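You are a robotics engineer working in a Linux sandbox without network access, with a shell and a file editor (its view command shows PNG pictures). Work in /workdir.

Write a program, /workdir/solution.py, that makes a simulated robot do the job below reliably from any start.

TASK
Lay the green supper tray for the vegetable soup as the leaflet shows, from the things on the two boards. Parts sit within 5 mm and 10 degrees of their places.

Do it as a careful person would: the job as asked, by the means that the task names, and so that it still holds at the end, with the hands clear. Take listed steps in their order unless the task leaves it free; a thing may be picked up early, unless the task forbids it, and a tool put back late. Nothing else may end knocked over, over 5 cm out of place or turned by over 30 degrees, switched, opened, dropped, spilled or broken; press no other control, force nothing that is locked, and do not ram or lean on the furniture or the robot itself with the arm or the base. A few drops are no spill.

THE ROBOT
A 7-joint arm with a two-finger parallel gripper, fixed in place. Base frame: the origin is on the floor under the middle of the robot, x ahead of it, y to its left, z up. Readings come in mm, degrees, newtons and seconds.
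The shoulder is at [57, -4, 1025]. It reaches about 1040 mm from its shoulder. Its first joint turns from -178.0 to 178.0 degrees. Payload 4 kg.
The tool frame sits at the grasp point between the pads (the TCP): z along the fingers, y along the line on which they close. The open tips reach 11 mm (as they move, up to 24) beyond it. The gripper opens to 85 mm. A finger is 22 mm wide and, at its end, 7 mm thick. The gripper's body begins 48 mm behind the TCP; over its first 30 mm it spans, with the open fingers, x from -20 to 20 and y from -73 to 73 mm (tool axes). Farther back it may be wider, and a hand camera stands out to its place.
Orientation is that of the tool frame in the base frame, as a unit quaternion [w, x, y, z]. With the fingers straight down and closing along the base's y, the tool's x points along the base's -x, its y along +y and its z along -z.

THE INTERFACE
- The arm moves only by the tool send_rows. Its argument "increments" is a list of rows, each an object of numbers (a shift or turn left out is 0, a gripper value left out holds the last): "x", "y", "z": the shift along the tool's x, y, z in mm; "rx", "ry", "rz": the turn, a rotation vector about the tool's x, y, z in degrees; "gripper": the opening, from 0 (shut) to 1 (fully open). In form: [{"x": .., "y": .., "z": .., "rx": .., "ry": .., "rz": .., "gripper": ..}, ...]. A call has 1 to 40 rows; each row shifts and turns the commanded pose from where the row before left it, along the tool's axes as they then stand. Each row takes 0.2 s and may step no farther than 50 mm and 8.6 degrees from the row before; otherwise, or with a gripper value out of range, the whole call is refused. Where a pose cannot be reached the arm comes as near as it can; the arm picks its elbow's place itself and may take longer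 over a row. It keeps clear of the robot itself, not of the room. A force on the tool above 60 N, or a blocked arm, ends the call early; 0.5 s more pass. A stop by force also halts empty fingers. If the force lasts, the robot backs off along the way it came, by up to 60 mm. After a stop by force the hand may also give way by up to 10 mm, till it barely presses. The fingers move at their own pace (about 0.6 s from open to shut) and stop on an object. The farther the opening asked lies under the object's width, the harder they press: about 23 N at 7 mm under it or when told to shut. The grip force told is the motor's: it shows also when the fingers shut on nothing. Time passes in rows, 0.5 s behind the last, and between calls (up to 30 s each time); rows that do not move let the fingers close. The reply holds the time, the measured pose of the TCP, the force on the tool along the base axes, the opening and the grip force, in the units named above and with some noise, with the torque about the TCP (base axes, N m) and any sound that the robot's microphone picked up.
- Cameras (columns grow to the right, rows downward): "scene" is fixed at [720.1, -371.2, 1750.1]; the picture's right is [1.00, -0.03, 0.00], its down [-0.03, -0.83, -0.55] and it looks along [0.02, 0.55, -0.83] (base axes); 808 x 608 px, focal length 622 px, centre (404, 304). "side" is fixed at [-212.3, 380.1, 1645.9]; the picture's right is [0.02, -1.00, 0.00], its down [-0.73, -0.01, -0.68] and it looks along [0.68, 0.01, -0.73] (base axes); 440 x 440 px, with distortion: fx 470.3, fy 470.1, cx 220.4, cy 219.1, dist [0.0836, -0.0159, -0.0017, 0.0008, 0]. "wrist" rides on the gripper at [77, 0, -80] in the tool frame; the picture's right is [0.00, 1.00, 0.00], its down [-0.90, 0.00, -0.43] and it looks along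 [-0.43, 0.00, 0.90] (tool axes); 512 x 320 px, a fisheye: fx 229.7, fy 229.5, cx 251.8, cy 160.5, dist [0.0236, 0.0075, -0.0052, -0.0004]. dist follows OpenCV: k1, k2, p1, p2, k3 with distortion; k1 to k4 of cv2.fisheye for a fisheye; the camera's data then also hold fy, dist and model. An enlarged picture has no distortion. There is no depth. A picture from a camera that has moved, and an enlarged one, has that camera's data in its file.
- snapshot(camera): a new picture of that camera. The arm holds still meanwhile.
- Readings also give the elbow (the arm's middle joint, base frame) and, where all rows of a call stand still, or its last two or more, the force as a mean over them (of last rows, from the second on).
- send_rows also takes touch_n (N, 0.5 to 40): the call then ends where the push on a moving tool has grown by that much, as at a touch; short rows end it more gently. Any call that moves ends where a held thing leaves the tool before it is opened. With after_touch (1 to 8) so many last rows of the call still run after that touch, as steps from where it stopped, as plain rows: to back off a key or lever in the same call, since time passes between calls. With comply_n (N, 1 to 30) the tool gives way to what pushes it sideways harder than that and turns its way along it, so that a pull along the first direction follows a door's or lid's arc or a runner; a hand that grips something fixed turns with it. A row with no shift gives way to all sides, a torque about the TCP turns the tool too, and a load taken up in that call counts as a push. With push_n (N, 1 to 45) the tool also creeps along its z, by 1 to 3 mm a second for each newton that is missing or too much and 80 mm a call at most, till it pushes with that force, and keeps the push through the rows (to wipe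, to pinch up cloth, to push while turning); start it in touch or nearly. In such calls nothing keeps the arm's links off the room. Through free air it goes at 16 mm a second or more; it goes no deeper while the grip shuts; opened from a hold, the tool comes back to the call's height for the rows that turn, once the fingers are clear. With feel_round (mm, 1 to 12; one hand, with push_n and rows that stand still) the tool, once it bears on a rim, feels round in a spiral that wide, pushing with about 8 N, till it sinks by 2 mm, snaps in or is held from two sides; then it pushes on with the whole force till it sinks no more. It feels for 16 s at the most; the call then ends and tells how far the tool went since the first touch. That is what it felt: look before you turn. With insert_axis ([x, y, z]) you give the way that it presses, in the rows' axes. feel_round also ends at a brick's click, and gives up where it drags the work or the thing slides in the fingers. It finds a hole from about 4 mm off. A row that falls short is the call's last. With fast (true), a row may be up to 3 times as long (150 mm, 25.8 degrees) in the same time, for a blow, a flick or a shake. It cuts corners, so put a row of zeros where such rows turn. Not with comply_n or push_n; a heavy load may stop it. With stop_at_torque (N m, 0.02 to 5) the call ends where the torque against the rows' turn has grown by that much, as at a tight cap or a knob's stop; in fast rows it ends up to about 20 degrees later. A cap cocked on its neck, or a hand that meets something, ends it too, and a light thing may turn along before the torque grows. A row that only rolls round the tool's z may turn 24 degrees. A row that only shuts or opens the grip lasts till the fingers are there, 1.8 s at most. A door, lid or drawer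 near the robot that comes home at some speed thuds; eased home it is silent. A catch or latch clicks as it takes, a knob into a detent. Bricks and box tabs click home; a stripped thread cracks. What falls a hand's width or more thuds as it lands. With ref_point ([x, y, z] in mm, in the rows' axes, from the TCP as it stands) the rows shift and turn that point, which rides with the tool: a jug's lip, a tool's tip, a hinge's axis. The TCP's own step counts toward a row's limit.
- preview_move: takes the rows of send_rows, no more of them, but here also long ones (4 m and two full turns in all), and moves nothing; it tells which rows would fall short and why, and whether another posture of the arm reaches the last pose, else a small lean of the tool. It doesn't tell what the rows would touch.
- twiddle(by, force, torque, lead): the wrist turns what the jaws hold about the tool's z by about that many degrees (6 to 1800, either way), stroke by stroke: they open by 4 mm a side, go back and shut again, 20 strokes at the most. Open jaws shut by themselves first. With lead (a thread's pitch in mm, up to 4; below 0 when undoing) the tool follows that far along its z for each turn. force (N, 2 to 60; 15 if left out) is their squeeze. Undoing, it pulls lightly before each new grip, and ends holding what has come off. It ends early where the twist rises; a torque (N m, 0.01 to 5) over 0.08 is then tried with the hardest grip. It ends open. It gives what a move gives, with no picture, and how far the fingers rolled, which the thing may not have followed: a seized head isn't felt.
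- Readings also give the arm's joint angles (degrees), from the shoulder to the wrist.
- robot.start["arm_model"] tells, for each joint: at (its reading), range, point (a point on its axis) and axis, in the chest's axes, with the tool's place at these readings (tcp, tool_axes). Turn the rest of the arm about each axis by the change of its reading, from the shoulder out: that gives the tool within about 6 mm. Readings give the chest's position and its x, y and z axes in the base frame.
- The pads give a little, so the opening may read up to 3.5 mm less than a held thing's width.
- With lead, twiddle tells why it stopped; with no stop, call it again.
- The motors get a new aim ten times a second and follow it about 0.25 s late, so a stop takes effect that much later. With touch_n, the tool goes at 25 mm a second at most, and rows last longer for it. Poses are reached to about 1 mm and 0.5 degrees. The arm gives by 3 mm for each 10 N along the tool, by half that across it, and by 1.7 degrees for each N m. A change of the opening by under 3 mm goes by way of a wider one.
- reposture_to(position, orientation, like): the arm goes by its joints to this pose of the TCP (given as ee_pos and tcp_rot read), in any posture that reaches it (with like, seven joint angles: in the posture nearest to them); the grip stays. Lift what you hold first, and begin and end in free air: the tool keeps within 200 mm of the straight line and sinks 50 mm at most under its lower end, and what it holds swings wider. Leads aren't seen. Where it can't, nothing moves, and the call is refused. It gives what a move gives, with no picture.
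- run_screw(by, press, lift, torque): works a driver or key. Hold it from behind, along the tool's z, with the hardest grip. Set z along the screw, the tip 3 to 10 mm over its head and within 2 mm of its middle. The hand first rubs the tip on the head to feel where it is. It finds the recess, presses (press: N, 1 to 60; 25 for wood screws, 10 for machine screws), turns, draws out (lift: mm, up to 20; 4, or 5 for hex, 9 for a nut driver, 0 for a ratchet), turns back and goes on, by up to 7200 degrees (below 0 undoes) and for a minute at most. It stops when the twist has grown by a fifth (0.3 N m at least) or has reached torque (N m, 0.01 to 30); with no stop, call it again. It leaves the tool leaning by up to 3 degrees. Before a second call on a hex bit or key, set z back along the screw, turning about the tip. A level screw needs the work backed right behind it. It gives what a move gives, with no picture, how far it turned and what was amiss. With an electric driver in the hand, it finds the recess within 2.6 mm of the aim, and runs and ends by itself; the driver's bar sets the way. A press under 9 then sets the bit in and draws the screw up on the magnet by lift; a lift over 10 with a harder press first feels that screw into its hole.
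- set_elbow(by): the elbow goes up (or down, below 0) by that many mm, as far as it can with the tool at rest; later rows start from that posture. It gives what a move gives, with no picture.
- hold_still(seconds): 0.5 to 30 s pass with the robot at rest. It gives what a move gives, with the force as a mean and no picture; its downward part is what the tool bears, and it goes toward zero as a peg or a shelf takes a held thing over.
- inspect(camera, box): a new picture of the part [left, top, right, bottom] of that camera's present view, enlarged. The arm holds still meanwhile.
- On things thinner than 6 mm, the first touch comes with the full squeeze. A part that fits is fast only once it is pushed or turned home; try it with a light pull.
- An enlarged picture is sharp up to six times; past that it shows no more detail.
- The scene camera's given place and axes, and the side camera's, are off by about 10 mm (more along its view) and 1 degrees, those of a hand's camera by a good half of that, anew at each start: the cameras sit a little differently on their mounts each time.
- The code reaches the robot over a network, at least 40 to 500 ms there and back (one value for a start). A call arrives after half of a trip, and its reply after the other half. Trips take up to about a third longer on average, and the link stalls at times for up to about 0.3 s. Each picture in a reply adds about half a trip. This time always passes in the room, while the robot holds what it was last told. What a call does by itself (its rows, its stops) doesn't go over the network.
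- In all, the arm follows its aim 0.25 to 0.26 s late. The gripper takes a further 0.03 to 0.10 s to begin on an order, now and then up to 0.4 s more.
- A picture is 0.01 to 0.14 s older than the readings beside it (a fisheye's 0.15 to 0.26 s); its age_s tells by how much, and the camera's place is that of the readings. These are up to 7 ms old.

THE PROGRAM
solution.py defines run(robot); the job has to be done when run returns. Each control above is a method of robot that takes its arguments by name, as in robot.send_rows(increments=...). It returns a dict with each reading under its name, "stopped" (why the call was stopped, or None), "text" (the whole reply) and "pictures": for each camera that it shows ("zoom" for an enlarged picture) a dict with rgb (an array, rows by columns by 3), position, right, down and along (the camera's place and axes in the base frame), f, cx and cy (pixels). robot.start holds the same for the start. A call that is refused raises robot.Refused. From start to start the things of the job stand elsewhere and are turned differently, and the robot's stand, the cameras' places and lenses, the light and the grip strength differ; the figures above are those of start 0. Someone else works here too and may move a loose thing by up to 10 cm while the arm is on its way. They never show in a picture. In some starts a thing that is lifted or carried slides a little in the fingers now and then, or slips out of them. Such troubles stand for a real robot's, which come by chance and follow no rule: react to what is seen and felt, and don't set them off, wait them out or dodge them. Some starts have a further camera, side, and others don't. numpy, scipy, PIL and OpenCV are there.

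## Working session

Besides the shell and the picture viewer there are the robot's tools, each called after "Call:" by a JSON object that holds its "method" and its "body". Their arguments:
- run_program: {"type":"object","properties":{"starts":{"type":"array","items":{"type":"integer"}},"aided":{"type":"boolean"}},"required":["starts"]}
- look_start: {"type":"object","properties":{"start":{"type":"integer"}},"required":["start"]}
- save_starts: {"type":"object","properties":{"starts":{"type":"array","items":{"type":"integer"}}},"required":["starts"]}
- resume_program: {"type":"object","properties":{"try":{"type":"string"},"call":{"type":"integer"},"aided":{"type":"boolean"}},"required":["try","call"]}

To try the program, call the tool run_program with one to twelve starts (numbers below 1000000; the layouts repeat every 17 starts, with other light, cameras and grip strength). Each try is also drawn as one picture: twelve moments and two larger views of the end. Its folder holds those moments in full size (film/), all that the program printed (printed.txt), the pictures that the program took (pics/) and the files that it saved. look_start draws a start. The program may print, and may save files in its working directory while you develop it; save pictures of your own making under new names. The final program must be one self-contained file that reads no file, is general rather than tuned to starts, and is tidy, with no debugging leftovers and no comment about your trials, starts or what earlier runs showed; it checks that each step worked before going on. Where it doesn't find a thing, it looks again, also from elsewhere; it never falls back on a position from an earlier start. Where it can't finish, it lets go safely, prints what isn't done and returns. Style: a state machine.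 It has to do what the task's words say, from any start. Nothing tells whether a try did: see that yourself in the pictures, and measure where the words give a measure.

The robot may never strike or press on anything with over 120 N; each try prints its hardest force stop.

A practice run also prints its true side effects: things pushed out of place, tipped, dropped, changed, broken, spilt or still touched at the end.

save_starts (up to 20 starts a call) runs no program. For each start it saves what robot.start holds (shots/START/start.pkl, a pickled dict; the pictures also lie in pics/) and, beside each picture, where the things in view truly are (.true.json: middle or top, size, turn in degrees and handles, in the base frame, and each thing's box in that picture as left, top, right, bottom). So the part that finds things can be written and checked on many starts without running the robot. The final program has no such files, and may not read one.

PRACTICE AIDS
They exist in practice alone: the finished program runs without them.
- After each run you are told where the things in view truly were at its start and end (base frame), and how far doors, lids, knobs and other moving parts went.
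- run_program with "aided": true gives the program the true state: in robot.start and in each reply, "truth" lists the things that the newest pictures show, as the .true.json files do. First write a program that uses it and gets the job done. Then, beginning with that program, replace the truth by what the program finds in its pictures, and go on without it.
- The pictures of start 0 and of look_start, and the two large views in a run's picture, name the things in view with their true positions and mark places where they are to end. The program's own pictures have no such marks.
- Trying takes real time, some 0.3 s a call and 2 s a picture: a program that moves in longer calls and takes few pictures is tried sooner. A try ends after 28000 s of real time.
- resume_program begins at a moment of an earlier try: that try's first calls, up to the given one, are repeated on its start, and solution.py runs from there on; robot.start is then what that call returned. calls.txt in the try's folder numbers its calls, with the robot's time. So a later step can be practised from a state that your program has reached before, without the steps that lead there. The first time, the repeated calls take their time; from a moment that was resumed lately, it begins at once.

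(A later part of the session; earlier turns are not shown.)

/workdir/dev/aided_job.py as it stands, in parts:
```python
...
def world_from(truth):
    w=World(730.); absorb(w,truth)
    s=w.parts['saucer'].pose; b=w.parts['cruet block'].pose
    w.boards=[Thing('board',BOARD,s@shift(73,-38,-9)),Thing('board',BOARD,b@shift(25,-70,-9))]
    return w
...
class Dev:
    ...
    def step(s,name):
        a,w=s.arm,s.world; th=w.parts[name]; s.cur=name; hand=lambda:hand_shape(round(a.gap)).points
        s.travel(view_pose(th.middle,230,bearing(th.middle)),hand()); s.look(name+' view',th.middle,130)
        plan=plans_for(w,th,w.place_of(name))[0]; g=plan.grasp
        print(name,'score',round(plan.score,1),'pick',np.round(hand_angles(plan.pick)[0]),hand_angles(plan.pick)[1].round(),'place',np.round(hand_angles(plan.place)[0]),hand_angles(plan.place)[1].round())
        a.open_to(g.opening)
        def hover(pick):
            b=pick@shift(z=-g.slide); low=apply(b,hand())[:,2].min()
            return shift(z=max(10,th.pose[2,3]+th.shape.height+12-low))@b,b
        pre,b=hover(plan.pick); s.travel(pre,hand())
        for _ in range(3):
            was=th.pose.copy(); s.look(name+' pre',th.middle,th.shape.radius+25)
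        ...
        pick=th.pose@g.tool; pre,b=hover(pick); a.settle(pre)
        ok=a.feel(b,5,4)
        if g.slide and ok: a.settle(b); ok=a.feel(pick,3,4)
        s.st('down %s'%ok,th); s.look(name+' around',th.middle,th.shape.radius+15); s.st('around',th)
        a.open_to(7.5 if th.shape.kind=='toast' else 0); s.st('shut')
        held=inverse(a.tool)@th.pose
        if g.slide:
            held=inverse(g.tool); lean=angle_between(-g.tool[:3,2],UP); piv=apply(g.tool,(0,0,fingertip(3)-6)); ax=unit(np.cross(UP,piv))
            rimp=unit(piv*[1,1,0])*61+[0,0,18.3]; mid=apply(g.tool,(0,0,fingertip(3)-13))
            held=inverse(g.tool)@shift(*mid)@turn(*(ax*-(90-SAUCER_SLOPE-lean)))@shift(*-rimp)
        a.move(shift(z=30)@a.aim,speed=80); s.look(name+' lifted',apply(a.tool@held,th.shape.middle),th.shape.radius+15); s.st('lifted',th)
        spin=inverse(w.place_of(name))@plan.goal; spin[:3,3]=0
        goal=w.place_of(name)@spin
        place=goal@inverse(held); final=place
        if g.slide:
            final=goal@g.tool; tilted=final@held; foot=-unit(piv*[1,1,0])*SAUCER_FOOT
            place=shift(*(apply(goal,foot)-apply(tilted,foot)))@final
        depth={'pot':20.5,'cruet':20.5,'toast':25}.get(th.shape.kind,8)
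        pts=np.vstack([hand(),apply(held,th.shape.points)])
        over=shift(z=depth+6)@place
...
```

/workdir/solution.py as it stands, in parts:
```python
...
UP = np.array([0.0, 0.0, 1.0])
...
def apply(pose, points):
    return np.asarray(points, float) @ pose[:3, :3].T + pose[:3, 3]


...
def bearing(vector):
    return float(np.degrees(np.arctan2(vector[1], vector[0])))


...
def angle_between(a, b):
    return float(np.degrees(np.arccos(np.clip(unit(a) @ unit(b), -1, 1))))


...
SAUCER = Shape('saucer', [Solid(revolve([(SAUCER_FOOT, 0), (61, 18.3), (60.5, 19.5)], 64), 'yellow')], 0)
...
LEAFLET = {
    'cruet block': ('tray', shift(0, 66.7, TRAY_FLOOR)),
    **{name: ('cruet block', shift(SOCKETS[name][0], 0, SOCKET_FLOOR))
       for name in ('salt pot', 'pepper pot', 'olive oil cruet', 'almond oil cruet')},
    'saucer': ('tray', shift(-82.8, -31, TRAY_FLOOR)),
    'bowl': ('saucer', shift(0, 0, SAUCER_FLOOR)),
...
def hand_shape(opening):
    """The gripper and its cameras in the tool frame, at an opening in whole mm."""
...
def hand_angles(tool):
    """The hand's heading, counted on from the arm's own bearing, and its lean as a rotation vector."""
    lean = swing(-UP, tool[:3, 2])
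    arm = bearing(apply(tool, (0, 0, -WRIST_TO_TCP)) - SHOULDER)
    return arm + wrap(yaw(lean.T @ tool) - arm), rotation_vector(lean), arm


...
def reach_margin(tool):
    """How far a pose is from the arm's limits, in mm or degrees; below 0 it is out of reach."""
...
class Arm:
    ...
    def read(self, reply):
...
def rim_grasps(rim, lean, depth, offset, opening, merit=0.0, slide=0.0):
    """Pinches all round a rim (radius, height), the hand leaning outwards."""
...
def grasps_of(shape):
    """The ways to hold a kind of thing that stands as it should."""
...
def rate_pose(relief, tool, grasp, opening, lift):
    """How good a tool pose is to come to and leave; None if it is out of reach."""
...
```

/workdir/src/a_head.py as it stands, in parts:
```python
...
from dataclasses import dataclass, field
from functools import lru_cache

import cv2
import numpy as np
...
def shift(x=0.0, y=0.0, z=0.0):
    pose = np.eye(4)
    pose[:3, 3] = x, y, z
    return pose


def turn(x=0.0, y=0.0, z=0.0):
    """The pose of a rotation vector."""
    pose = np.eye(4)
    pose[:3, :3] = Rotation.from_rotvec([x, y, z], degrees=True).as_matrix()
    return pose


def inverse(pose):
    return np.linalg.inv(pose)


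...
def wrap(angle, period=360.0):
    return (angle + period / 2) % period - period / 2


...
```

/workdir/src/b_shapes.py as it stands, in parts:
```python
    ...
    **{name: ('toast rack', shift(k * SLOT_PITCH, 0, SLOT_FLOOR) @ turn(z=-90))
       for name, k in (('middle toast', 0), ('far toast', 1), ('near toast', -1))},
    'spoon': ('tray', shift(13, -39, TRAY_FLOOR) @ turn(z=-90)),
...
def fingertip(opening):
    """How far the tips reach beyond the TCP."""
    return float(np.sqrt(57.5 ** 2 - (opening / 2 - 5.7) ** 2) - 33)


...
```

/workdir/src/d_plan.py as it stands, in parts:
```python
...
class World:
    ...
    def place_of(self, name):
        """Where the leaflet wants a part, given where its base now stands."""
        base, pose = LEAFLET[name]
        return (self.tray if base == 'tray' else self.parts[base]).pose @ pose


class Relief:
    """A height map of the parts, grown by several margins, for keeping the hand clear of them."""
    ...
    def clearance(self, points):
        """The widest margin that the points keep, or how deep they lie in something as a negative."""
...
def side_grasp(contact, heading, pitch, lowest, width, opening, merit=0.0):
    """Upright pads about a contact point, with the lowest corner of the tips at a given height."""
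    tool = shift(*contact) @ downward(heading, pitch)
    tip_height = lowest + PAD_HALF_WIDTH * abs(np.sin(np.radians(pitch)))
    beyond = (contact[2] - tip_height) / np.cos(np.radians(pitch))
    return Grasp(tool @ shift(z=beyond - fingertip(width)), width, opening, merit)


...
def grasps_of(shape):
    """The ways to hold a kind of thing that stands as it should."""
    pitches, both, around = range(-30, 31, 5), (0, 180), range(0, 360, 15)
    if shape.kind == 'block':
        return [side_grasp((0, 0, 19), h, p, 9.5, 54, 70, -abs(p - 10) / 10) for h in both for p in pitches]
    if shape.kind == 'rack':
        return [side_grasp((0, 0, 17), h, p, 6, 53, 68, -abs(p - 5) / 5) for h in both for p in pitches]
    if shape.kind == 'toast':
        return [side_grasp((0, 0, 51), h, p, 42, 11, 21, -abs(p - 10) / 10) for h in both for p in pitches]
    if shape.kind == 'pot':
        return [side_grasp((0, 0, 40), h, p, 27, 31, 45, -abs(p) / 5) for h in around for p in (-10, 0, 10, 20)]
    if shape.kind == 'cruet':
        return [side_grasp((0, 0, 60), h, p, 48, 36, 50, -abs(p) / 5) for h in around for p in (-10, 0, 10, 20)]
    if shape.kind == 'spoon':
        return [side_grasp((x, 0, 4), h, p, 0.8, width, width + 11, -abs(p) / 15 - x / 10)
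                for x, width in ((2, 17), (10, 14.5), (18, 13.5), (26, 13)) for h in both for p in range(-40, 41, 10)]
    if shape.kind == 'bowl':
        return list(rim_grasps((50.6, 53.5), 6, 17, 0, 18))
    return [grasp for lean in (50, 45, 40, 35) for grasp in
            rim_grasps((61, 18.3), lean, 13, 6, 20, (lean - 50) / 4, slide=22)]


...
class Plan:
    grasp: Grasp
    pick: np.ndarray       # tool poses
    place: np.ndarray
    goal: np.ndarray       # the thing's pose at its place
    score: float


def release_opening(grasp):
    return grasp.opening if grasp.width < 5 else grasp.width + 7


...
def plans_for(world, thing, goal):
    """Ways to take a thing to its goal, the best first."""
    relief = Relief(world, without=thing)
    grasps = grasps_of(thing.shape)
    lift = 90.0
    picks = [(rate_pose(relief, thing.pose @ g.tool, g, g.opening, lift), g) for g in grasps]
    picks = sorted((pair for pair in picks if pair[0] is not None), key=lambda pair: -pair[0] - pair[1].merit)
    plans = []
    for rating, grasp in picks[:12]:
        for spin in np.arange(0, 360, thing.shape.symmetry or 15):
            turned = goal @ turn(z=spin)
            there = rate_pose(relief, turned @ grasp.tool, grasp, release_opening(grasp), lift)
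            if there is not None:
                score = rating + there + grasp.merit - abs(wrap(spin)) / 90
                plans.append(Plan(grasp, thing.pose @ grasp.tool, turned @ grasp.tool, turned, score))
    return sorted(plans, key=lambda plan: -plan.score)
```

```bash
cd /workdir; cat > dev/build.sh <<'E'
#!/bin/sh
cd /workdir; cat src/[a-d]_*.py dev/aided_job.py > solution.py
E
chmod +x dev/build.sh
python - <<'E'
import re
p='src/d_plan.py'; s=open(p).read()
s=s.replace("""        return [side_grasp((0, 0, 19), h, p, 9.5, 54, 70, -abs(p - 10) / 10) for h in both for p in pitches]""",
"""        return [side_grasp((x, 0, 19), h, p, 10.5, 54, 66, -abs(p - 10) / 10 - abs(x) / 12)
                for x in range(-36, 37, 12) for h in both for p in pitches]""")
s=s.replace("for rating, grasp in picks[:12]:","for rating, grasp in picks[:60 if thing.shape.symmetry else 12]:")
open(p,'w').write(s)
E
dev/build.sh
cat > dev/plantest.py <<'E'
import sys,json,time; sys.path.insert(0,'/workdir')
from solution import *
for st in map(int,sys.argv[1:]):
    tr=json.load(open(f'/workdir/shots/{st}/pics/000_scene.true.json'))['things']
    w=world_from(tr); print('START',st,len(w.parts))
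    for n in LEAFLET:
        th=w.parts[n]; t=time.time(); ps=plans_for(w,th,w.place_of(n)); p=ps[0]; g=p.grasp
        rel=Relief(w,th); cl=lambda T,o: min(rel.clearance(apply(T,hand_shape(round(k)).points)) for k in (o,g.width))
        f=lambda T:f"h{hand_angles(T)[0]:.0f} lean{angle_between(-UP,T[:3,2]):.0f} to{bearing(-T[:3,2]):.0f} reach{reach_margin(T):.0f}"
        print(f"{n:17s} {time.time()-t:.1f}s sc{p.score:.1f} tcp{g.tool[:3,3].round()} pick {f(p.pick)} cl{cl(p.pick,g.opening):.1f} | place {f(p.place)} cl{cl(p.place,release_opening(g)):.1f}")
        th.pose=p.goal
E
python dev/plantest.py 0 6 16
```

```text
START 0 12
cruet block       0.7s sc21.0 tcp[-29.   0.  33.] pick h-46 lean20 to134 reach17 cl4.0 | place h-41 lean20 to139 reach60 cl14.0
salt pot          1.3s sc28.4 tcp[-0.  0. 51.] pick h-1 lean0 to89 reach108 cl14.0 | place h34 lean0 to124 reach90 cl4.0
pepper pot        1.2s sc25.8 tcp[-0.  0. 51.] pick h-1 lean0 to89 reach21 cl14.0 | place h4 lean0 to94 reach80 cl4.0
olive oil cruet   0.9s sc34.7 tcp[-0.  0. 71.] pick h14 lean0 to104 reach56 cl14.0 | place h-11 lean0 to79 reach94 cl14.0
almond oil cruet  0.9s sc35.0 tcp[-0.  0. 71.] pick h-1 lean0 to89 reach74 cl14.0 | place h-11 lean0 to79 reach63 cl14.0
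saucer            1.1s sc30.3 tcp[ 31. -54.  31.] pick h-20 lean35 to-110 reach58 cl14.0 | place h4 lean35 to-86 reach137 cl14.0
bowl              1.4s sc35.4 tcp[51.  0. 61.] pick h40 lean6 to-50 reach99 cl14.0 | place h34 lean6 to-56 reach129 cl14.0
toast rack        0.8s sc32.5 tcp[-2.  0. 28.] pick h-50 lean10 to130 reach31 cl14.0 | place h49 lean10 to-131 reach123 cl14.0
middle toast      0.4s sc25.8 tcp[-6.  0. 69.] pick h-46 lean20 to134 reach53 cl4.0 | place h-41 lean20 to139 reach73 cl14.0
far toast         0.3s sc-20.3 tcp[-8.  0. 69.] pick h-46 lean25 to134 reach40 cl14.0 | place h-41 lean25 to139 reach70 cl-8.3
near toast        0.3s sc-19.5 tcp[-6.  0. 69.] pick h-46 lean20 to134 reach81 cl14.0 | place h-41 lean20 to139 reach74 cl-8.3
spoon             1.0s sc29.7 tcp[37. -0. 27.] pick h130 lean40 to-50 reach73 cl14.0 | place h49 lean40 to-131 reach122 cl14.0
START 6 12
cruet block       0.8s sc18.9 tcp[-19.   0.  34.] pick h-48 lean25 to132 reach14 cl2.0 | place h-41 lean25 to139 reach60 cl14.0
salt pot          2.0s sc28.4 tcp[-0.  0. 51.] pick h-3 lean0 to87 reach106 cl14.0 | place h34 lean0 to124 reach96 cl4.0
pepper pot        1.8s sc22.6 tcp[-2. -2. 52.] pick h-3 lean10 to177 reach69 cl8.0 | place h4 lean10 to-176 reach118 cl4.0
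olive oil cruet   1.7s sc34.7 tcp[-0.  0. 71.] pick h12 lean0 to102 reach48 cl14.0 | place h-11 lean0 to79 reach97 cl14.0
almond oil cruet  1.9s sc35.0 tcp[-0.  0. 71.] pick h-3 lean0 to87 reach68 cl14.0 | place h-11 lean0 to79 reach67 cl14.0
saucer            2.6s sc30.4 tcp[ 31. -54.  31.] pick h-15 lean35 to-105 reach60 cl14.0 | place h4 lean35 to-86 reach140 cl14.0
bowl              1.8s sc35.4 tcp[51.  0. 61.] pick h45 lean6 to-45 reach112 cl14.0 | place h34 lean6 to-56 reach130 cl14.0
toast rack        0.7s sc32.5 tcp[-2.  0. 28.] pick h-45 lean10 to135 reach33 cl14.0 | place h49 lean10 to-131 reach121 cl14.0
middle toast      0.4s sc25.8 tcp[-6.  0. 69.] pick h-48 lean20 to132 reach47 cl4.0 | place h-41 lean20 to139 reach75 cl14.0
far toast         0.3s sc-20.3 tcp[-10.   0.  69.] pick h-48 lean30 to132 reach48 cl14.0 | place h-41 lean30 to139 reach69 cl-8.2
near toast        0.4s sc-19.5 tcp[-5.  0. 69.] pick h-48 lean15 to132 reach56 cl14.0 | place h-41 lean15 to139 reach79 cl-8.5
spoon             1.0s sc29.6 tcp[37. -0. 27.] pick h135 lean40 to-45 reach70 cl14.0 | place h49 lean40 to-131 reach118 cl14.0
START 16 12
cruet block       1.0s sc24.8 tcp[31.  0. 33.] pick h-46 lean20 to134 reach30 cl8.0 | place h-41 lean20 to139 reach65 cl14.0
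salt pot          1.4s sc28.4 tcp[-0.  0. 51.] pick h-1 lean0 to89 reach119 cl14.0 | place h34 lean0 to124 reach98 cl4.0
pepper pot        1.8s sc28.4 tcp[-0.  0. 51.] pick h-1 lean0 to89 reach59 cl14.0 | place h19 lean0 to109 reach88 cl4.0
olive oil cruet   1.7s sc34.7 tcp[-0.  0. 71.] pick h14 lean0 to104 reach94 cl14.0 | place h-11 lean0 to79 reach95 cl14.0
almond oil cruet  1.4s sc35.0 tcp[-0.  0. 71.] pick h-1 lean0 to89 reach102 cl14.0 | place h-11 lean0 to79 reach72 cl14.0
saucer            1.7s sc30.3 tcp[ 16. -60.  31.] pick h140 lean35 to-130 reach94 cl14.0 | place h79 lean35 to169 reach143 cl14.0
bowl              1.4s sc35.4 tcp[44. 26. 61.] pick h65 lean6 to-25 reach94 cl14.0 | place h34 lean6 to-56 reach131 cl14.0
toast rack        0.4s sc31.7 tcp[-2.  0. 28.] pick h-55 lean10 to125 reach23 cl14.0 | place h49 lean10 to-131 reach124 cl14.0
middle toast      0.3s sc27.0 tcp[-3.  0. 68.] pick h-46 lean10 to134 reach53 cl4.0 | place h-41 lean10 to139 reach78 cl14.0
far toast         0.2s sc-19.6 tcp[-6.  0. 69.] pick h-46 lean20 to134 reach62 cl14.0 | place h-41 lean20 to139 reach72 cl-8.3
near toast        0.2s sc-19.3 tcp[-5.  0. 69.] pick h-46 lean15 to134 reach98 cl14.0 | place h-41 lean15 to139 reach76 cl-8.4
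spoon             0.7s sc27.0 tcp[29. -0. 27.] pick h125 lean40 to-55 reach82 cl14.0 | place h49 lean40 to-131 reach124 cl8.0
```

```bash
cd /workdir; python - <<'E'
from solution import *
for lean in (55,50,45,40,35):
  for op,off,dep in ((20,6,13),(16,5,12),(14,4,12)):
    g=next(rim_grasps((61,18.3),lean,dep,off,op))
    print(lean,op,[ (i,round(apply(g.tool,s.corners)[:,2].min(),1)) for i,s in enumerate(hand_shape(op).solids) if apply(g.tool,s.corners)[:,2].min()<25])
E
```

```text
55 20 [(0, np.float64(24.0)), (1, np.float64(1.8)), (3, np.float64(0.2)), (5, np.float64(8.1)), (7, np.float64(19.8)), (11, np.float64(14.7))]
55 16 [(0, np.float64(22.0)), (1, np.float64(3.2)), (3, np.float64(1.6)), (5, np.float64(9.4)), (7, np.float64(21.1)), (11, np.float64(14.2))]
55 14 [(0, np.float64(20.3)), (1, np.float64(3.1)), (3, np.float64(1.5)), (5, np.float64(9.4)), (7, np.float64(21.1)), (11, np.float64(13.2))]
50 20 [(0, np.float64(22.2)), (1, np.float64(1.5)), (3, np.float64(0.7)), (5, np.float64(12.1)), (7, np.float64(22.4)), (11, np.float64(23.1))]
50 16 [(0, np.float64(20.5)), (1, np.float64(2.9)), (3, np.float64(2.1)), (5, np.float64(13.5)), (7, np.float64(23.8)), (11, np.float64(22.6))]
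50 14 [(0, np.float64(18.9)), (1, np.float64(2.8)), (3, np.float64(2.0)), (5, np.float64(13.4)), (7, np.float64(23.8)), (11, np.float64(21.7))]
45 20 [(0, np.float64(20.4)), (1, np.float64(1.3)), (3, np.float64(1.3)), (5, np.float64(16.3))]
45 16 [(0, np.float64(18.9)), (1, np.float64(2.7)), (3, np.float64(2.7)), (5, np.float64(17.6))]
45 14 [(0, np.float64(17.5)), (1, np.float64(2.6)), (3, np.float64(2.6)), (5, np.float64(17.6))]
40 20 [(0, np.float64(18.6)), (1, np.float64(1.3)), (3, np.float64(2.1)), (5, np.float64(20.4))]
40 16 [(0, np.float64(17.4)), (1, np.float64(2.6)), (3, np.float64(3.4)), (5, np.float64(21.7))]
40 14 [(0, np.float64(16.1)), (1, np.float64(2.6)), (3, np.float64(3.4)), (5, np.float64(21.7))]
35 20 [(0, np.float64(16.8)), (1, np.float64(1.3)), (3, np.float64(2.9)), (5, np.float64(24.5))]
35 16 [(0, np.float64(15.8)), (1, np.float64(2.6)), (3, np.float64(4.2))]
35 14 [(0, np.float64(14.7)), (1, np.float64(2.6)), (2, np.float64(24.0)), (3, np.float64(4.2))]
```

```bash
cd /workdir; python - <<'E'
from solution import *
import json
tr=json.load(open(f'/workdir/shots/0/pics/000_scene.true.json'))['things']
w=world_from(tr)
for n in list(LEAFLET)[:5]: w.parts[n].pose=w.place_of(n)
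th=w.parts['saucer']; rel=Relief(w,th)
for g in grasps_of(SAUCER):
    if g.merit!=0: continue
    T=th.pose@g.tool
    print(round(bearing(-T[:3,2])),round(hand_angles(T)[0]),round(reach_margin(T)),[round(rel.clearance(apply(T,hand_shape(k).points)),1) for k in (20,3)],rate_pose(rel,T,g,20,90))
E
```

```text
-50 40 102 [-41.4, -34.9] -166.56190991151104
-50 220 -24 [-41.4, -34.9] None
-35 55 36 [-41.4, -34.9] -166.61891817324783
-35 -125 -21 [-41.4, -34.9] None
-20 70 -40 [-28.6, -28.6] None
-20 -110 -40 [-13.6, -13.6] None
-5 85 -110 [-76.3, -42.4] None
-5 -95 -110 [-76.3, -42.1] None
10 100 -170 [-81.4, -80.2] None
10 -80 -170 [-81.6, -80.4] None
25 115 -219 [-84.6, -81.0] None
25 -65 -219 [-86.1, -81.0] None
40 130 -255 [-86.4, -81.5] None
40 -50 -255 [-86.4, -81.5] None
55 145 -277 [-86.4, -81.5] None
55 -35 -277 [-86.3, -81.0] None
70 160 -285 [-84.3, -81.0] None
70 -20 -285 [-83.7, -81.0] None
85 175 -279 [-82.0, -80.2] None
85 -5 -279 [-82.0, -80.2] None
100 190 -259 [-84.6, -81.0] None
100 10 -259 [-84.3, -81.0] None
115 205 -225 [-86.4, -81.6] None
115 25 -225 [-86.4, -81.6] None
130 220 -177 [-87.9, -81.6] None
130 40 -177 [-87.9, -81.6] None
145 235 -119 [-86.4, -81.5] None
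145 55 -119 [-86.4, -81.6] None
160 250 -51 [-84.3, -81.0] None
160 70 -51 [-83.7, -81.0] None
175 265 -19 [-79.1, -79.4] None
175 85 24 [-79.4, -79.4] -319.7358535279847
-170 -80 -27 [-29.1, -29.1] None
-170 100 97 [-28.6, -28.6] -115.34756748041912
-155 -65 -10 [-12.9, -6.7] None
-155 115 126 [-28.6, -28.6] -115.62418231258569
-140 -50 10 [-3.4, 2] -18.988942410051806
-140 130 110 [-3.4, 2] -15.094345857363976
-125 -35 32 [4, 8] 9.04024441488418
-125 145 88 [4, 8] 9.95975558511582
-110 -20 58 [4, 8] 9.468510397416834
-110 160 62 [4, 8] 9.531489602583164
-95 -5 84 [-10.6, -8.6] -44.617500933042855
-95 175 36 [-11.1, -9.7] -47.32686777964168
-80 10 107 [-7.4, -7.1] -31.29758261564334
-80 190 13 [-5.8, -7.1] -33.66833445469703
-65 25 127 [-41.4, -34.9] -166.8445138044404
-65 205 -7 [-41.4, -34.9] None
```

```bash
cd /workdir; python - <<'E'
p='src/d_plan.py'; s=open(p).read()
s=s.replace("rim_grasps((61, 18.3), lean, 13, 6, 20, (lean - 50) / 4, slide=22)","rim_grasps((61, 18.3), lean, 12, 5, 17, (lean - 50) / 2, slide=22)")
s=s.replace("""        for spin in np.arange(0, 360, thing.shape.symmetry or 15):
            turned = goal @ turn(z=spin)
            there = rate_pose(relief, turned @ grasp.tool, grasp, release_opening(grasp), lift)
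            if there is not None:
                score = rating + there + grasp.merit - abs(wrap(spin)) / 90
                plans.append(Plan(grasp, thing.pose @ grasp.tool, turned @ grasp.tool, turned, score))
""","""        for spin, tilt in product(np.arange(0, 360, thing.shape.symmetry or 15), tilts):
            twist = turn(z=spin) @ shift(z=0.1 * abs(tilt)) @ turn(x=tilt)
            there = rate_pose(relief, goal @ twist @ grasp.tool, grasp, release_opening(grasp), lift)
            if there is not None:
                score = rating + there + grasp.merit - abs(wrap(spin)) / 90 - abs(tilt) / 5
                plans.append(Plan(grasp, twist, score))
""")
s=s.replace("    lift = 90.0\n","    lift = 90.0\n    tilts = (0, -4, 4) if thing.shape.kind == 'toast' else (0,)\n")
s=s.replace("""    pick: np.ndarray       # tool poses
    place: np.ndarray
    goal: np.ndarray       # the thing's pose at its place
""","""    twist: np.ndarray      # how the thing is set down, in the frame of its place
""")
s=s.replace("return grasp.opening if grasp.width < 5 else grasp.width + 7","return grasp.opening if grasp.width < 5 else grasp.width + (4 if grasp.width < 12 else 7)")
s=s.replace("side_grasp((0, 0, 51), h, p, 42, 11, 21,","side_grasp((0, 0, 51), h, p, 43, 11, 21,")
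open(p,'w').write(s)
p='src/a_head.py'; s=open(p).read()
s=s.replace("from functools import lru_cache\n","from functools import lru_cache\nfrom itertools import product\n")
open(p,'w').write(s)
p='src/b_shapes.py'; s=open(p).read()
s=s.replace("(('middle toast', 0), ('far toast', 1), ('near toast', -1))","(('far toast', 1), ('middle toast', 0), ('near toast', -1))")
open(p,'w').write(s)
p='dev/plantest.py'; s=open(p).read()
s=s.replace("p=ps[0]; g=p.grasp","p=ps[0]; g=p.grasp; p.pick=th.pose@g.tool; p.goal=w.place_of(n); p.place=p.goal@p.twist@g.tool")
open(p,'w').write(s)
p='dev/aided_job.py'; s=open(p).read()
s=s.replace("plan=plans_for(w,th,w.place_of(name))[0]; g=plan.grasp","plan=plans_for(w,th,w.place_of(name))[0]; g=plan.grasp; plan.pick=th.pose@g.tool; plan.place=w.place_of(name)@plan.twist@g.tool")
s=s.replace("spin=inverse(w.place_of(name))@plan.goal; spin[:3,3]=0","spin=plan.twist")
s=s.replace("fingertip(3)-13","fingertip(3)-12")
open(p,'w').write(s)
E
dev/build.sh; python dev/plantest.py 0 6
```

```text
START 0 12
cruet block       0.9s sc21.0 tcp[-29.   0.  33.] pick h-46 lean20 to134 reach17 cl4.0 | place h-41 lean20 to139 reach60 cl14.0
salt pot          1.8s sc28.4 tcp[-0.  0. 51.] pick h-1 lean0 to89 reach108 cl14.0 | place h34 lean0 to124 reach90 cl4.0
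pepper pot        1.6s sc25.8 tcp[-0.  0. 51.] pick h-1 lean0 to89 reach21 cl14.0 | place h4 lean0 to94 reach80 cl4.0
olive oil cruet   1.8s sc34.7 tcp[-0.  0. 71.] pick h14 lean0 to104 reach56 cl14.0 | place h-11 lean0 to79 reach94 cl14.0
almond oil cruet  1.8s sc35.0 tcp[-0.  0. 71.] pick h-1 lean0 to89 reach74 cl14.0 | place h-11 lean0 to79 reach63 cl14.0
saucer            2.2s sc28.0 tcp[ 33. -57.  31.] pick h-20 lean45 to-110 reach58 cl8.0 | place h4 lean45 to-86 reach130 cl14.0
bowl              1.8s sc35.6 tcp[51.  0. 61.] pick h40 lean6 to-50 reach99 cl14.0 | place h34 lean6 to-56 reach129 cl14.0
toast rack        0.7s sc32.5 tcp[-2.  0. 28.] pick h-50 lean10 to130 reach31 cl14.0 | place h49 lean10 to-131 reach123 cl14.0
far toast         0.5s sc21.6 tcp[-9.  0. 70.] pick h-46 lean25 to134 reach41 cl4.0 | place h139 lean25 to-41 reach26 cl14.0
middle toast      0.5s sc15.7 tcp[-7.  0. 70.] pick h-46 lean20 to134 reach53 cl4.0 | place h-42 lean20 to150 reach73 cl2.0
near toast        0.6s sc23.4 tcp[-3.  0. 69.] pick h-46 lean10 to134 reach43 cl14.0 | place h-41 lean11 to161 reach80 cl2.0
spoon             1.1s sc29.7 tcp[37. -0. 27.] pick h130 lean40 to-50 reach73 cl14.0 | place h49 lean40 to-131 reach122 cl14.0
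START 6 12
cruet block       0.7s sc18.9 tcp[-19.   0.  34.] pick h-48 lean25 to132 reach14 cl2.0 | place h-41 lean25 to139 reach60 cl14.0
salt pot          2.2s sc28.4 tcp[-0.  0. 51.] pick h-3 lean0 to87 reach106 cl14.0 | place h34 lean0 to124 reach96 cl4.0
pepper pot        1.8s sc22.6 tcp[-2. -2. 52.] pick h-3 lean10 to177 reach69 cl8.0 | place h4 lean10 to-176 reach118 cl4.0
olive oil cruet   1.5s sc34.7 tcp[-0.  0. 71.] pick h12 lean0 to102 reach48 cl14.0 | place h-11 lean0 to79 reach97 cl14.0
almond oil cruet  1.3s sc35.0 tcp[-0.  0. 71.] pick h-3 lean0 to87 reach68 cl14.0 | place h-11 lean0 to79 reach67 cl14.0
saucer            1.3s sc28.1 tcp[ 33. -57.  31.] pick h-15 lean45 to-105 reach60 cl8.0 | place h4 lean45 to-86 reach128 cl14.0
bowl              0.9s sc35.6 tcp[51.  0. 61.] pick h45 lean6 to-45 reach112 cl14.0 | place h34 lean6 to-56 reach130 cl14.0
toast rack        0.3s sc32.5 tcp[-2.  0. 28.] pick h-45 lean10 to135 reach33 cl14.0 | place h49 lean10 to-131 reach121 cl14.0
far toast         0.2s sc21.1 tcp[-11.   0.  70.] pick h-48 lean30 to132 reach48 cl4.0 | place h139 lean30 to-41 reach22 cl14.0
middle toast      0.2s sc15.7 tcp[-7.  0. 70.] pick h-48 lean20 to132 reach47 cl4.0 | place h-42 lean20 to150 reach75 cl2.0
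near toast        0.3s sc23.3 tcp[-5.  0. 70.] pick h-48 lean15 to132 reach56 cl14.0 | place h-42 lean16 to154 reach79 cl2.0
spoon             0.5s sc29.6 tcp[37. -0. 27.] pick h135 lean40 to-45 reach70 cl14.0 | place h49 lean40 to-131 reach118 cl14.0
```

Call:
{"method": "run_program", "body": {"starts": [0,6], "aided": true}}

```text
start 0: the program ran to its end; ended at 447 s after 218 calls; force stops 0; side effects: none; picture: runs/009_start0/film.png
truly, at the start (base frame, mm): green supper tray middle [524.0, 327.0, 738.0], turned -41.0 degrees; cruet block middle [813.0, 150.0, 752.0], turned -46.0 degrees; olive oil cruet middle [700.0, 159.0, 797.0], turned -46.0 degrees; salt pot middle [650.0, 110.0, 769.0], turned -46.0 degrees; pepper pot middle [749.0, 109.0, 769.0], turned -46.0 degrees; almond oil cruet middle [698.0, 60.0, 797.0], turned -46.0 degrees; yellow saucer middle [288.0, 665.0, 749.0], turned -50.0 degrees; yellow bowl middle [384.0, 553.0, 766.0], turned -50.0 degrees; toast rack middle [301.0, 484.0, 754.0], turned 40.0 degrees; toast half middle [773.0, -32.0, 768.0], turned -46.0 degrees; toast half middle [799.0, -7.0, 768.0], turned -46.0 degrees; toast half middle [825.0, 18.0, 768.0], turned -46.0 degrees; yellow spoon middle [216.0, 583.0, 750.0], turned -50.0 degrees
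truly, at the end (base frame, mm): green supper tray middle [524.0, 327.0, 738.0], turned -41.0 degrees; cruet block middle [569.0, 379.0, 747.0], turned -41.0 degrees; olive oil cruet middle [516.0, 427.0, 798.0], turned -71.0 degrees; salt pot middle [550.0, 396.0, 770.0], turned -16.0 degrees; pepper pot middle [587.0, 364.0, 770.0], turned -19.0 degrees; almond oil cruet middle [625.0, 331.0, 798.0], turned -56.0 degrees; yellow saucer middle [442.0, 360.0, 744.0], turned -27.0 degrees; yellow bowl middle [442.0, 364.0, 765.0], turned -39.0 degrees; toast rack middle [301.0, 483.0, 754.0], turned 41.0 degrees; toast half middle [773.0, -32.0, 768.0], turned -46.0 degrees; toast half middle [799.0, -7.0, 768.0], turned -46.0 degrees; toast half middle [825.0, 18.0, 768.0], turned -46.0 degrees; yellow spoon middle [216.0, 583.0, 750.0], turned -50.0 degrees; beech board middle [780.0, 83.0, 742.0], turned -46.0 degrees; bread plate middle [728.0, 468.0, 749.0], turned -45.0 degrees; bread slice middle [746.0, 473.0, 769.0]
, -22] inhand [ 2.000e-01 -3.686e+02  2.360e+01] yaw -8 tilt 0 c [301.0, 483.0, 754.0]
   LOST
   !! 446.8 None ['mean force: [-0.03, 0.07, 0.2]']
[{'name': 'green supper tray', 'centre': [524.0, 327.0, 738.0], 'size': [320.0, 215.0, 16.0], 'yaw': -41.0, 'tilt': 0, 'foot_top_z': [730.0, 746.0]}, {'name': 'cruet block', 'centre': [569.0, 379.0, 747.0], 'size': [200.0, 54.0, 26.0], 'yaw': -41.0, 'tilt': 0, 'foot_top_z': [734.0, 760.0]}, {'name': 'olive oil cruet', 'centre': [516.0, 427.0, 798.0], 'size': [36.0, 36.0, 116.0], 'yaw': -71.0, 'tilt': 0, 'foot_top_z': [740.0, 856.0]}, {'name': 'salt pot', 'centre': [550.0, 396.0, 770.0], 'size': [31.0, 31.0, 61.0], 'yaw': -16.0, 'tilt': 0, 'foot_top_z': [740.0, 801.0]}, {'name': 'pepper pot', 'centre': [587.0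, 364.0, 770.0], 'size': [31.0, 31.0, 61.0], 'yaw': -19.0, 'tilt': 0, 'foot_top_z': [740.0, 801.0]}, {'name': 'almond oil cruet', 'centre': [625.0, 331.0, 798.0], 'size': [36.0, 36.0, 116.0], 'yaw': -56.0, 'tilt': 0, 'foot_top_z': [740.0, 856.0]}, {'name': 'yellow saucer', 'centre': [442.0, 360.0, 744.0], 'size': [122.0, 122.0, 20.0], 'yaw': -27.0, 'tilt': 0, 'foot_top_z': [734.0, 754.0]}, {'name': 'yellow bowl', 'centre': [442.0, 364.0, 765.0], 'size': [104.0, 104.0, 54.0], 'yaw': -39.0, 'tilt': 0, 'foot_top_z': [738.0, 792.0]}, {'name': 'toast rack', 'centre': [301.0, 483.0, 754.0], 'size': [54.0, 90.0, 31.0], 'yaw': 41.0, 'tilt': 0, 'foot_top_z': [739.0, 770.0]}, {'name': 'toast half', 'centre': [773.0, -32.0, 768.0], 'size': [96.0, 11.0, 58.0], 'yaw': -46.0, 'tilt': 0, 'foot_top_z': [739.0, 797.0]}, {'name': 'toast half', 'centre': [799.0, -7.0, 768.0], 'size': [96.0, 11.0, 58.0], 'yaw': -46.0, 'tilt': 0, 'foot_top_z': [739.0, 797.0]}, {'name': 'toast half', 'centre': [825.0, 18.0, 768.0], 'size': [96.0, 11.0, 58.0], 'yaw': -46.0, 'tilt': 0, 'foot_top_z': [739.0, 797.0]}, {'name': 'yellow spoon', 'centre': [216.0, 583.0, 750.0], 'size': [125.0, 32.0, 38.0], 'yaw': -50.0, 'tilt': 23, 'foot_top_z': [708.0, 792.0], 'handles': [[239.0, 555.0, 742.0]]}, {'name': 'beech board', 'centre': [780.0, 83.0, 742.0], 'size': [280.0, 215.0, 25.0], 'yaw': -46.0, 'tilt': 0, 'foot_top_z': [730.0, 755.0]}, {'name': 'bread plate', 'centre': [728.0, 468.0, 749.0], 'size': [194.0, 194.0, 18.0], 'yaw': -45.0, 'tilt': 10, 'foot_top_z': [723.0, 774.0]}, {'name': 'bread slice', 'centre': [746.0, 473.0, 769.0], 'corners': [[815.0, 467.0, 779.0], [727.0, 535.0, 776.0], [689.0, 493.0, 760.0], [752.0, 406.0, 761.0]], 'top_z': 789.0}]

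start 6: the program ran to its end; ended at 305 s after 161 calls; force stops 0; side effects: none; picture: runs/009_start6/film.png
truly, at the start (base frame, mm): green supper tray middle [529.0, 310.0, 738.0], turned -41.0 degrees; cruet block middle [822.0, 139.0, 752.0], turned -48.0 degrees; olive oil cruet middle [710.0, 151.0, 797.0], turned -48.0 degrees; salt pot middle [658.0, 104.0, 769.0], turned -48.0 degrees; pepper pot middle [757.0, 99.0, 769.0], turned -48.0 degrees; almond oil cruet middle [705.0, 52.0, 797.0], turned -48.0 degrees; yellow saucer middle [233.0, 641.0, 749.0], turned -45.0 degrees; yellow bowl middle [338.0, 538.0, 766.0], turned -45.0 degrees; toast rack middle [261.0, 462.0, 754.0], turned 45.0 degrees; toast half middle [777.0, -42.0, 768.0], turned -48.0 degrees; toast half middle [803.0, -18.0, 768.0], turned -48.0 degrees; toast half middle [830.0, 6.0, 768.0], turned -48.0 degrees; yellow spoon middle [168.0, 554.0, 750.0], turned -45.0 degrees; beech board middle [257.0, 563.0, 734.0], turned -45.0 degrees
truly, at the end (base frame, mm): green supper tray middle [529.0, 310.0, 738.0], turned -41.0 degrees; cruet block middle [575.0, 362.0, 747.0], turned -41.0 degrees; olive oil cruet middle [520.0, 412.0, 798.0], turned -71.0 degrees; salt pot middle [556.0, 379.0, 770.0], turned -11.0 degrees; pepper pot middle [593.0, 346.0, 770.0], turned -20.0 degrees; almond oil cruet middle [631.0, 314.0, 798.0], turned -56.0 degrees; yellow saucer middle [221.0, 623.0, 749.0], turned -46.0 degrees; yellow bowl middle [338.0, 538.0, 766.0], turned -45.0 degrees; toast rack middle [261.0, 462.0, 754.0], turned 45.0 degrees; toast half middle [777.0, -42.0, 768.0], turned -48.0 degrees; toast half middle [803.0, -18.0, 768.0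], turned -48.0 degrees; toast half middle [830.0, 6.0, 768.0], turned -48.0 degrees; yellow spoon middle [168.0, 554.0, 750.0], turned -45.0 degrees; soup spoon middle [638.0, 557.0, 768.0], turned -48.0 degrees; bread plate middle [728.0, 467.0, 749.0], turned -45.0 degrees; soup bowl middle [618.0, 575.0, 758.0], turned -45.0 degrees
4, 107, -43, -119] inhand [-204.  -215.6  290.4] yaw -50 tilt 0 c [221.0, 623.0, 749.0]
   LOST
   !! 305.1 None ['mean force: [-0.23, 0.42, 0.33]']
[{'name': 'green supper tray', 'centre': [529.0, 310.0, 738.0], 'size': [320.0, 215.0, 16.0], 'yaw': -41.0, 'tilt': 0, 'foot_top_z': [730.0, 746.0]}, {'name': 'cruet block', 'centre': [575.0, 362.0, 747.0], 'size': [200.0, 54.0, 26.0], 'yaw': -41.0, 'tilt': 0, 'foot_top_z': [734.0, 760.0]}, {'name': 'olive oil cruet', 'centre': [520.0, 412.0, 798.0], 'size': [36.0, 36.0, 116.0], 'yaw': -71.0, 'tilt': 0, 'foot_top_z': [740.0, 856.0]}, {'name': 'salt pot', 'centre': [556.0, 379.0, 770.0], 'size': [31.0, 31.0, 61.0], 'yaw': -11.0, 'tilt': 0, 'foot_top_z': [740.0, 801.0]}, {'name': 'pepper pot', 'centre': [593.0, 346.0, 770.0], 'size': [31.0, 31.0, 61.0], 'yaw': -20.0, 'tilt': 0, 'foot_top_z': [740.0, 801.0]}, {'name': 'almond oil cruet', 'centre': [631.0, 314.0, 798.0], 'size': [36.0, 36.0, 116.0], 'yaw': -56.0, 'tilt': 0, 'foot_top_z': [740.0, 856.0]}, {'name': 'yellow saucer', 'centre': [221.0, 623.0, 749.0], 'size': [122.0, 122.0, 20.0], 'yaw': -46.0, 'tilt': 0, 'foot_top_z': [739.0, 759.0]}, {'name': 'yellow bowl', 'centre': [338.0, 538.0, 766.0], 'size': [104.0, 104.0, 54.0], 'yaw': -45.0, 'tilt': 0, 'foot_top_z': [739.0, 793.0]}, {'name': 'toast rack', 'centre': [261.0, 462.0, 754.0], 'size': [54.0, 90.0, 31.0], 'yaw': 45.0, 'tilt': 0, 'foot_top_z': [739.0, 770.0]}, {'name': 'toast half',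 'centre': [777.0, -42.0, 768.0], 'size': [96.0, 11.0, 58.0], 'yaw': -48.0, 'tilt': 0, 'foot_top_z': [739.0, 797.0]}, {'name': 'toast half', 'centre': [803.0, -18.0, 768.0], 'size': [96.0, 11.0, 58.0], 'yaw': -48.0, 'tilt': 0, 'foot_top_z': [739.0, 797.0]}, {'name': 'toast half', 'centre': [830.0, 6.0, 768.0], 'size': [96.0, 11.0, 58.0], 'yaw': -48.0, 'tilt': 0, 'foot_top_z': [739.0, 797.0]}, {'name': 'yellow spoon', 'centre': [168.0, 554.0, 750.0], 'size': [125.0, 32.0, 38.0], 'yaw': -45.0, 'tilt': 23, 'foot_top_z': [708.0, 792.0], 'handles': [[193.0, 528.0, 742.0]]}, {'name': 'soup spoon', 'centre': [638.0, 557.0, 768.0], 'size': [125.0, 32.0, 38.0], 'yaw': -48.0, 'tilt': 17, 'foot_top_z': [731.0, 805.0], 'handles': [[660.0, 532.0, 786.0]]}, {'name': 'bread plate', 'centre': [728.0, 467.0, 749.0], 'size': [194.0, 194.0, 18.0], 'yaw': -45.0, 'tilt': 10, 'foot_top_z': [723.0, 774.0]}, {'name': 'soup bowl', 'centre': [618.0, 575.0, 758.0], 'size': [131.0, 131.0, 55.0], 'yaw': -45.0, 'tilt': 0, 'foot_top_z': [730.0, 785.0]}]
```

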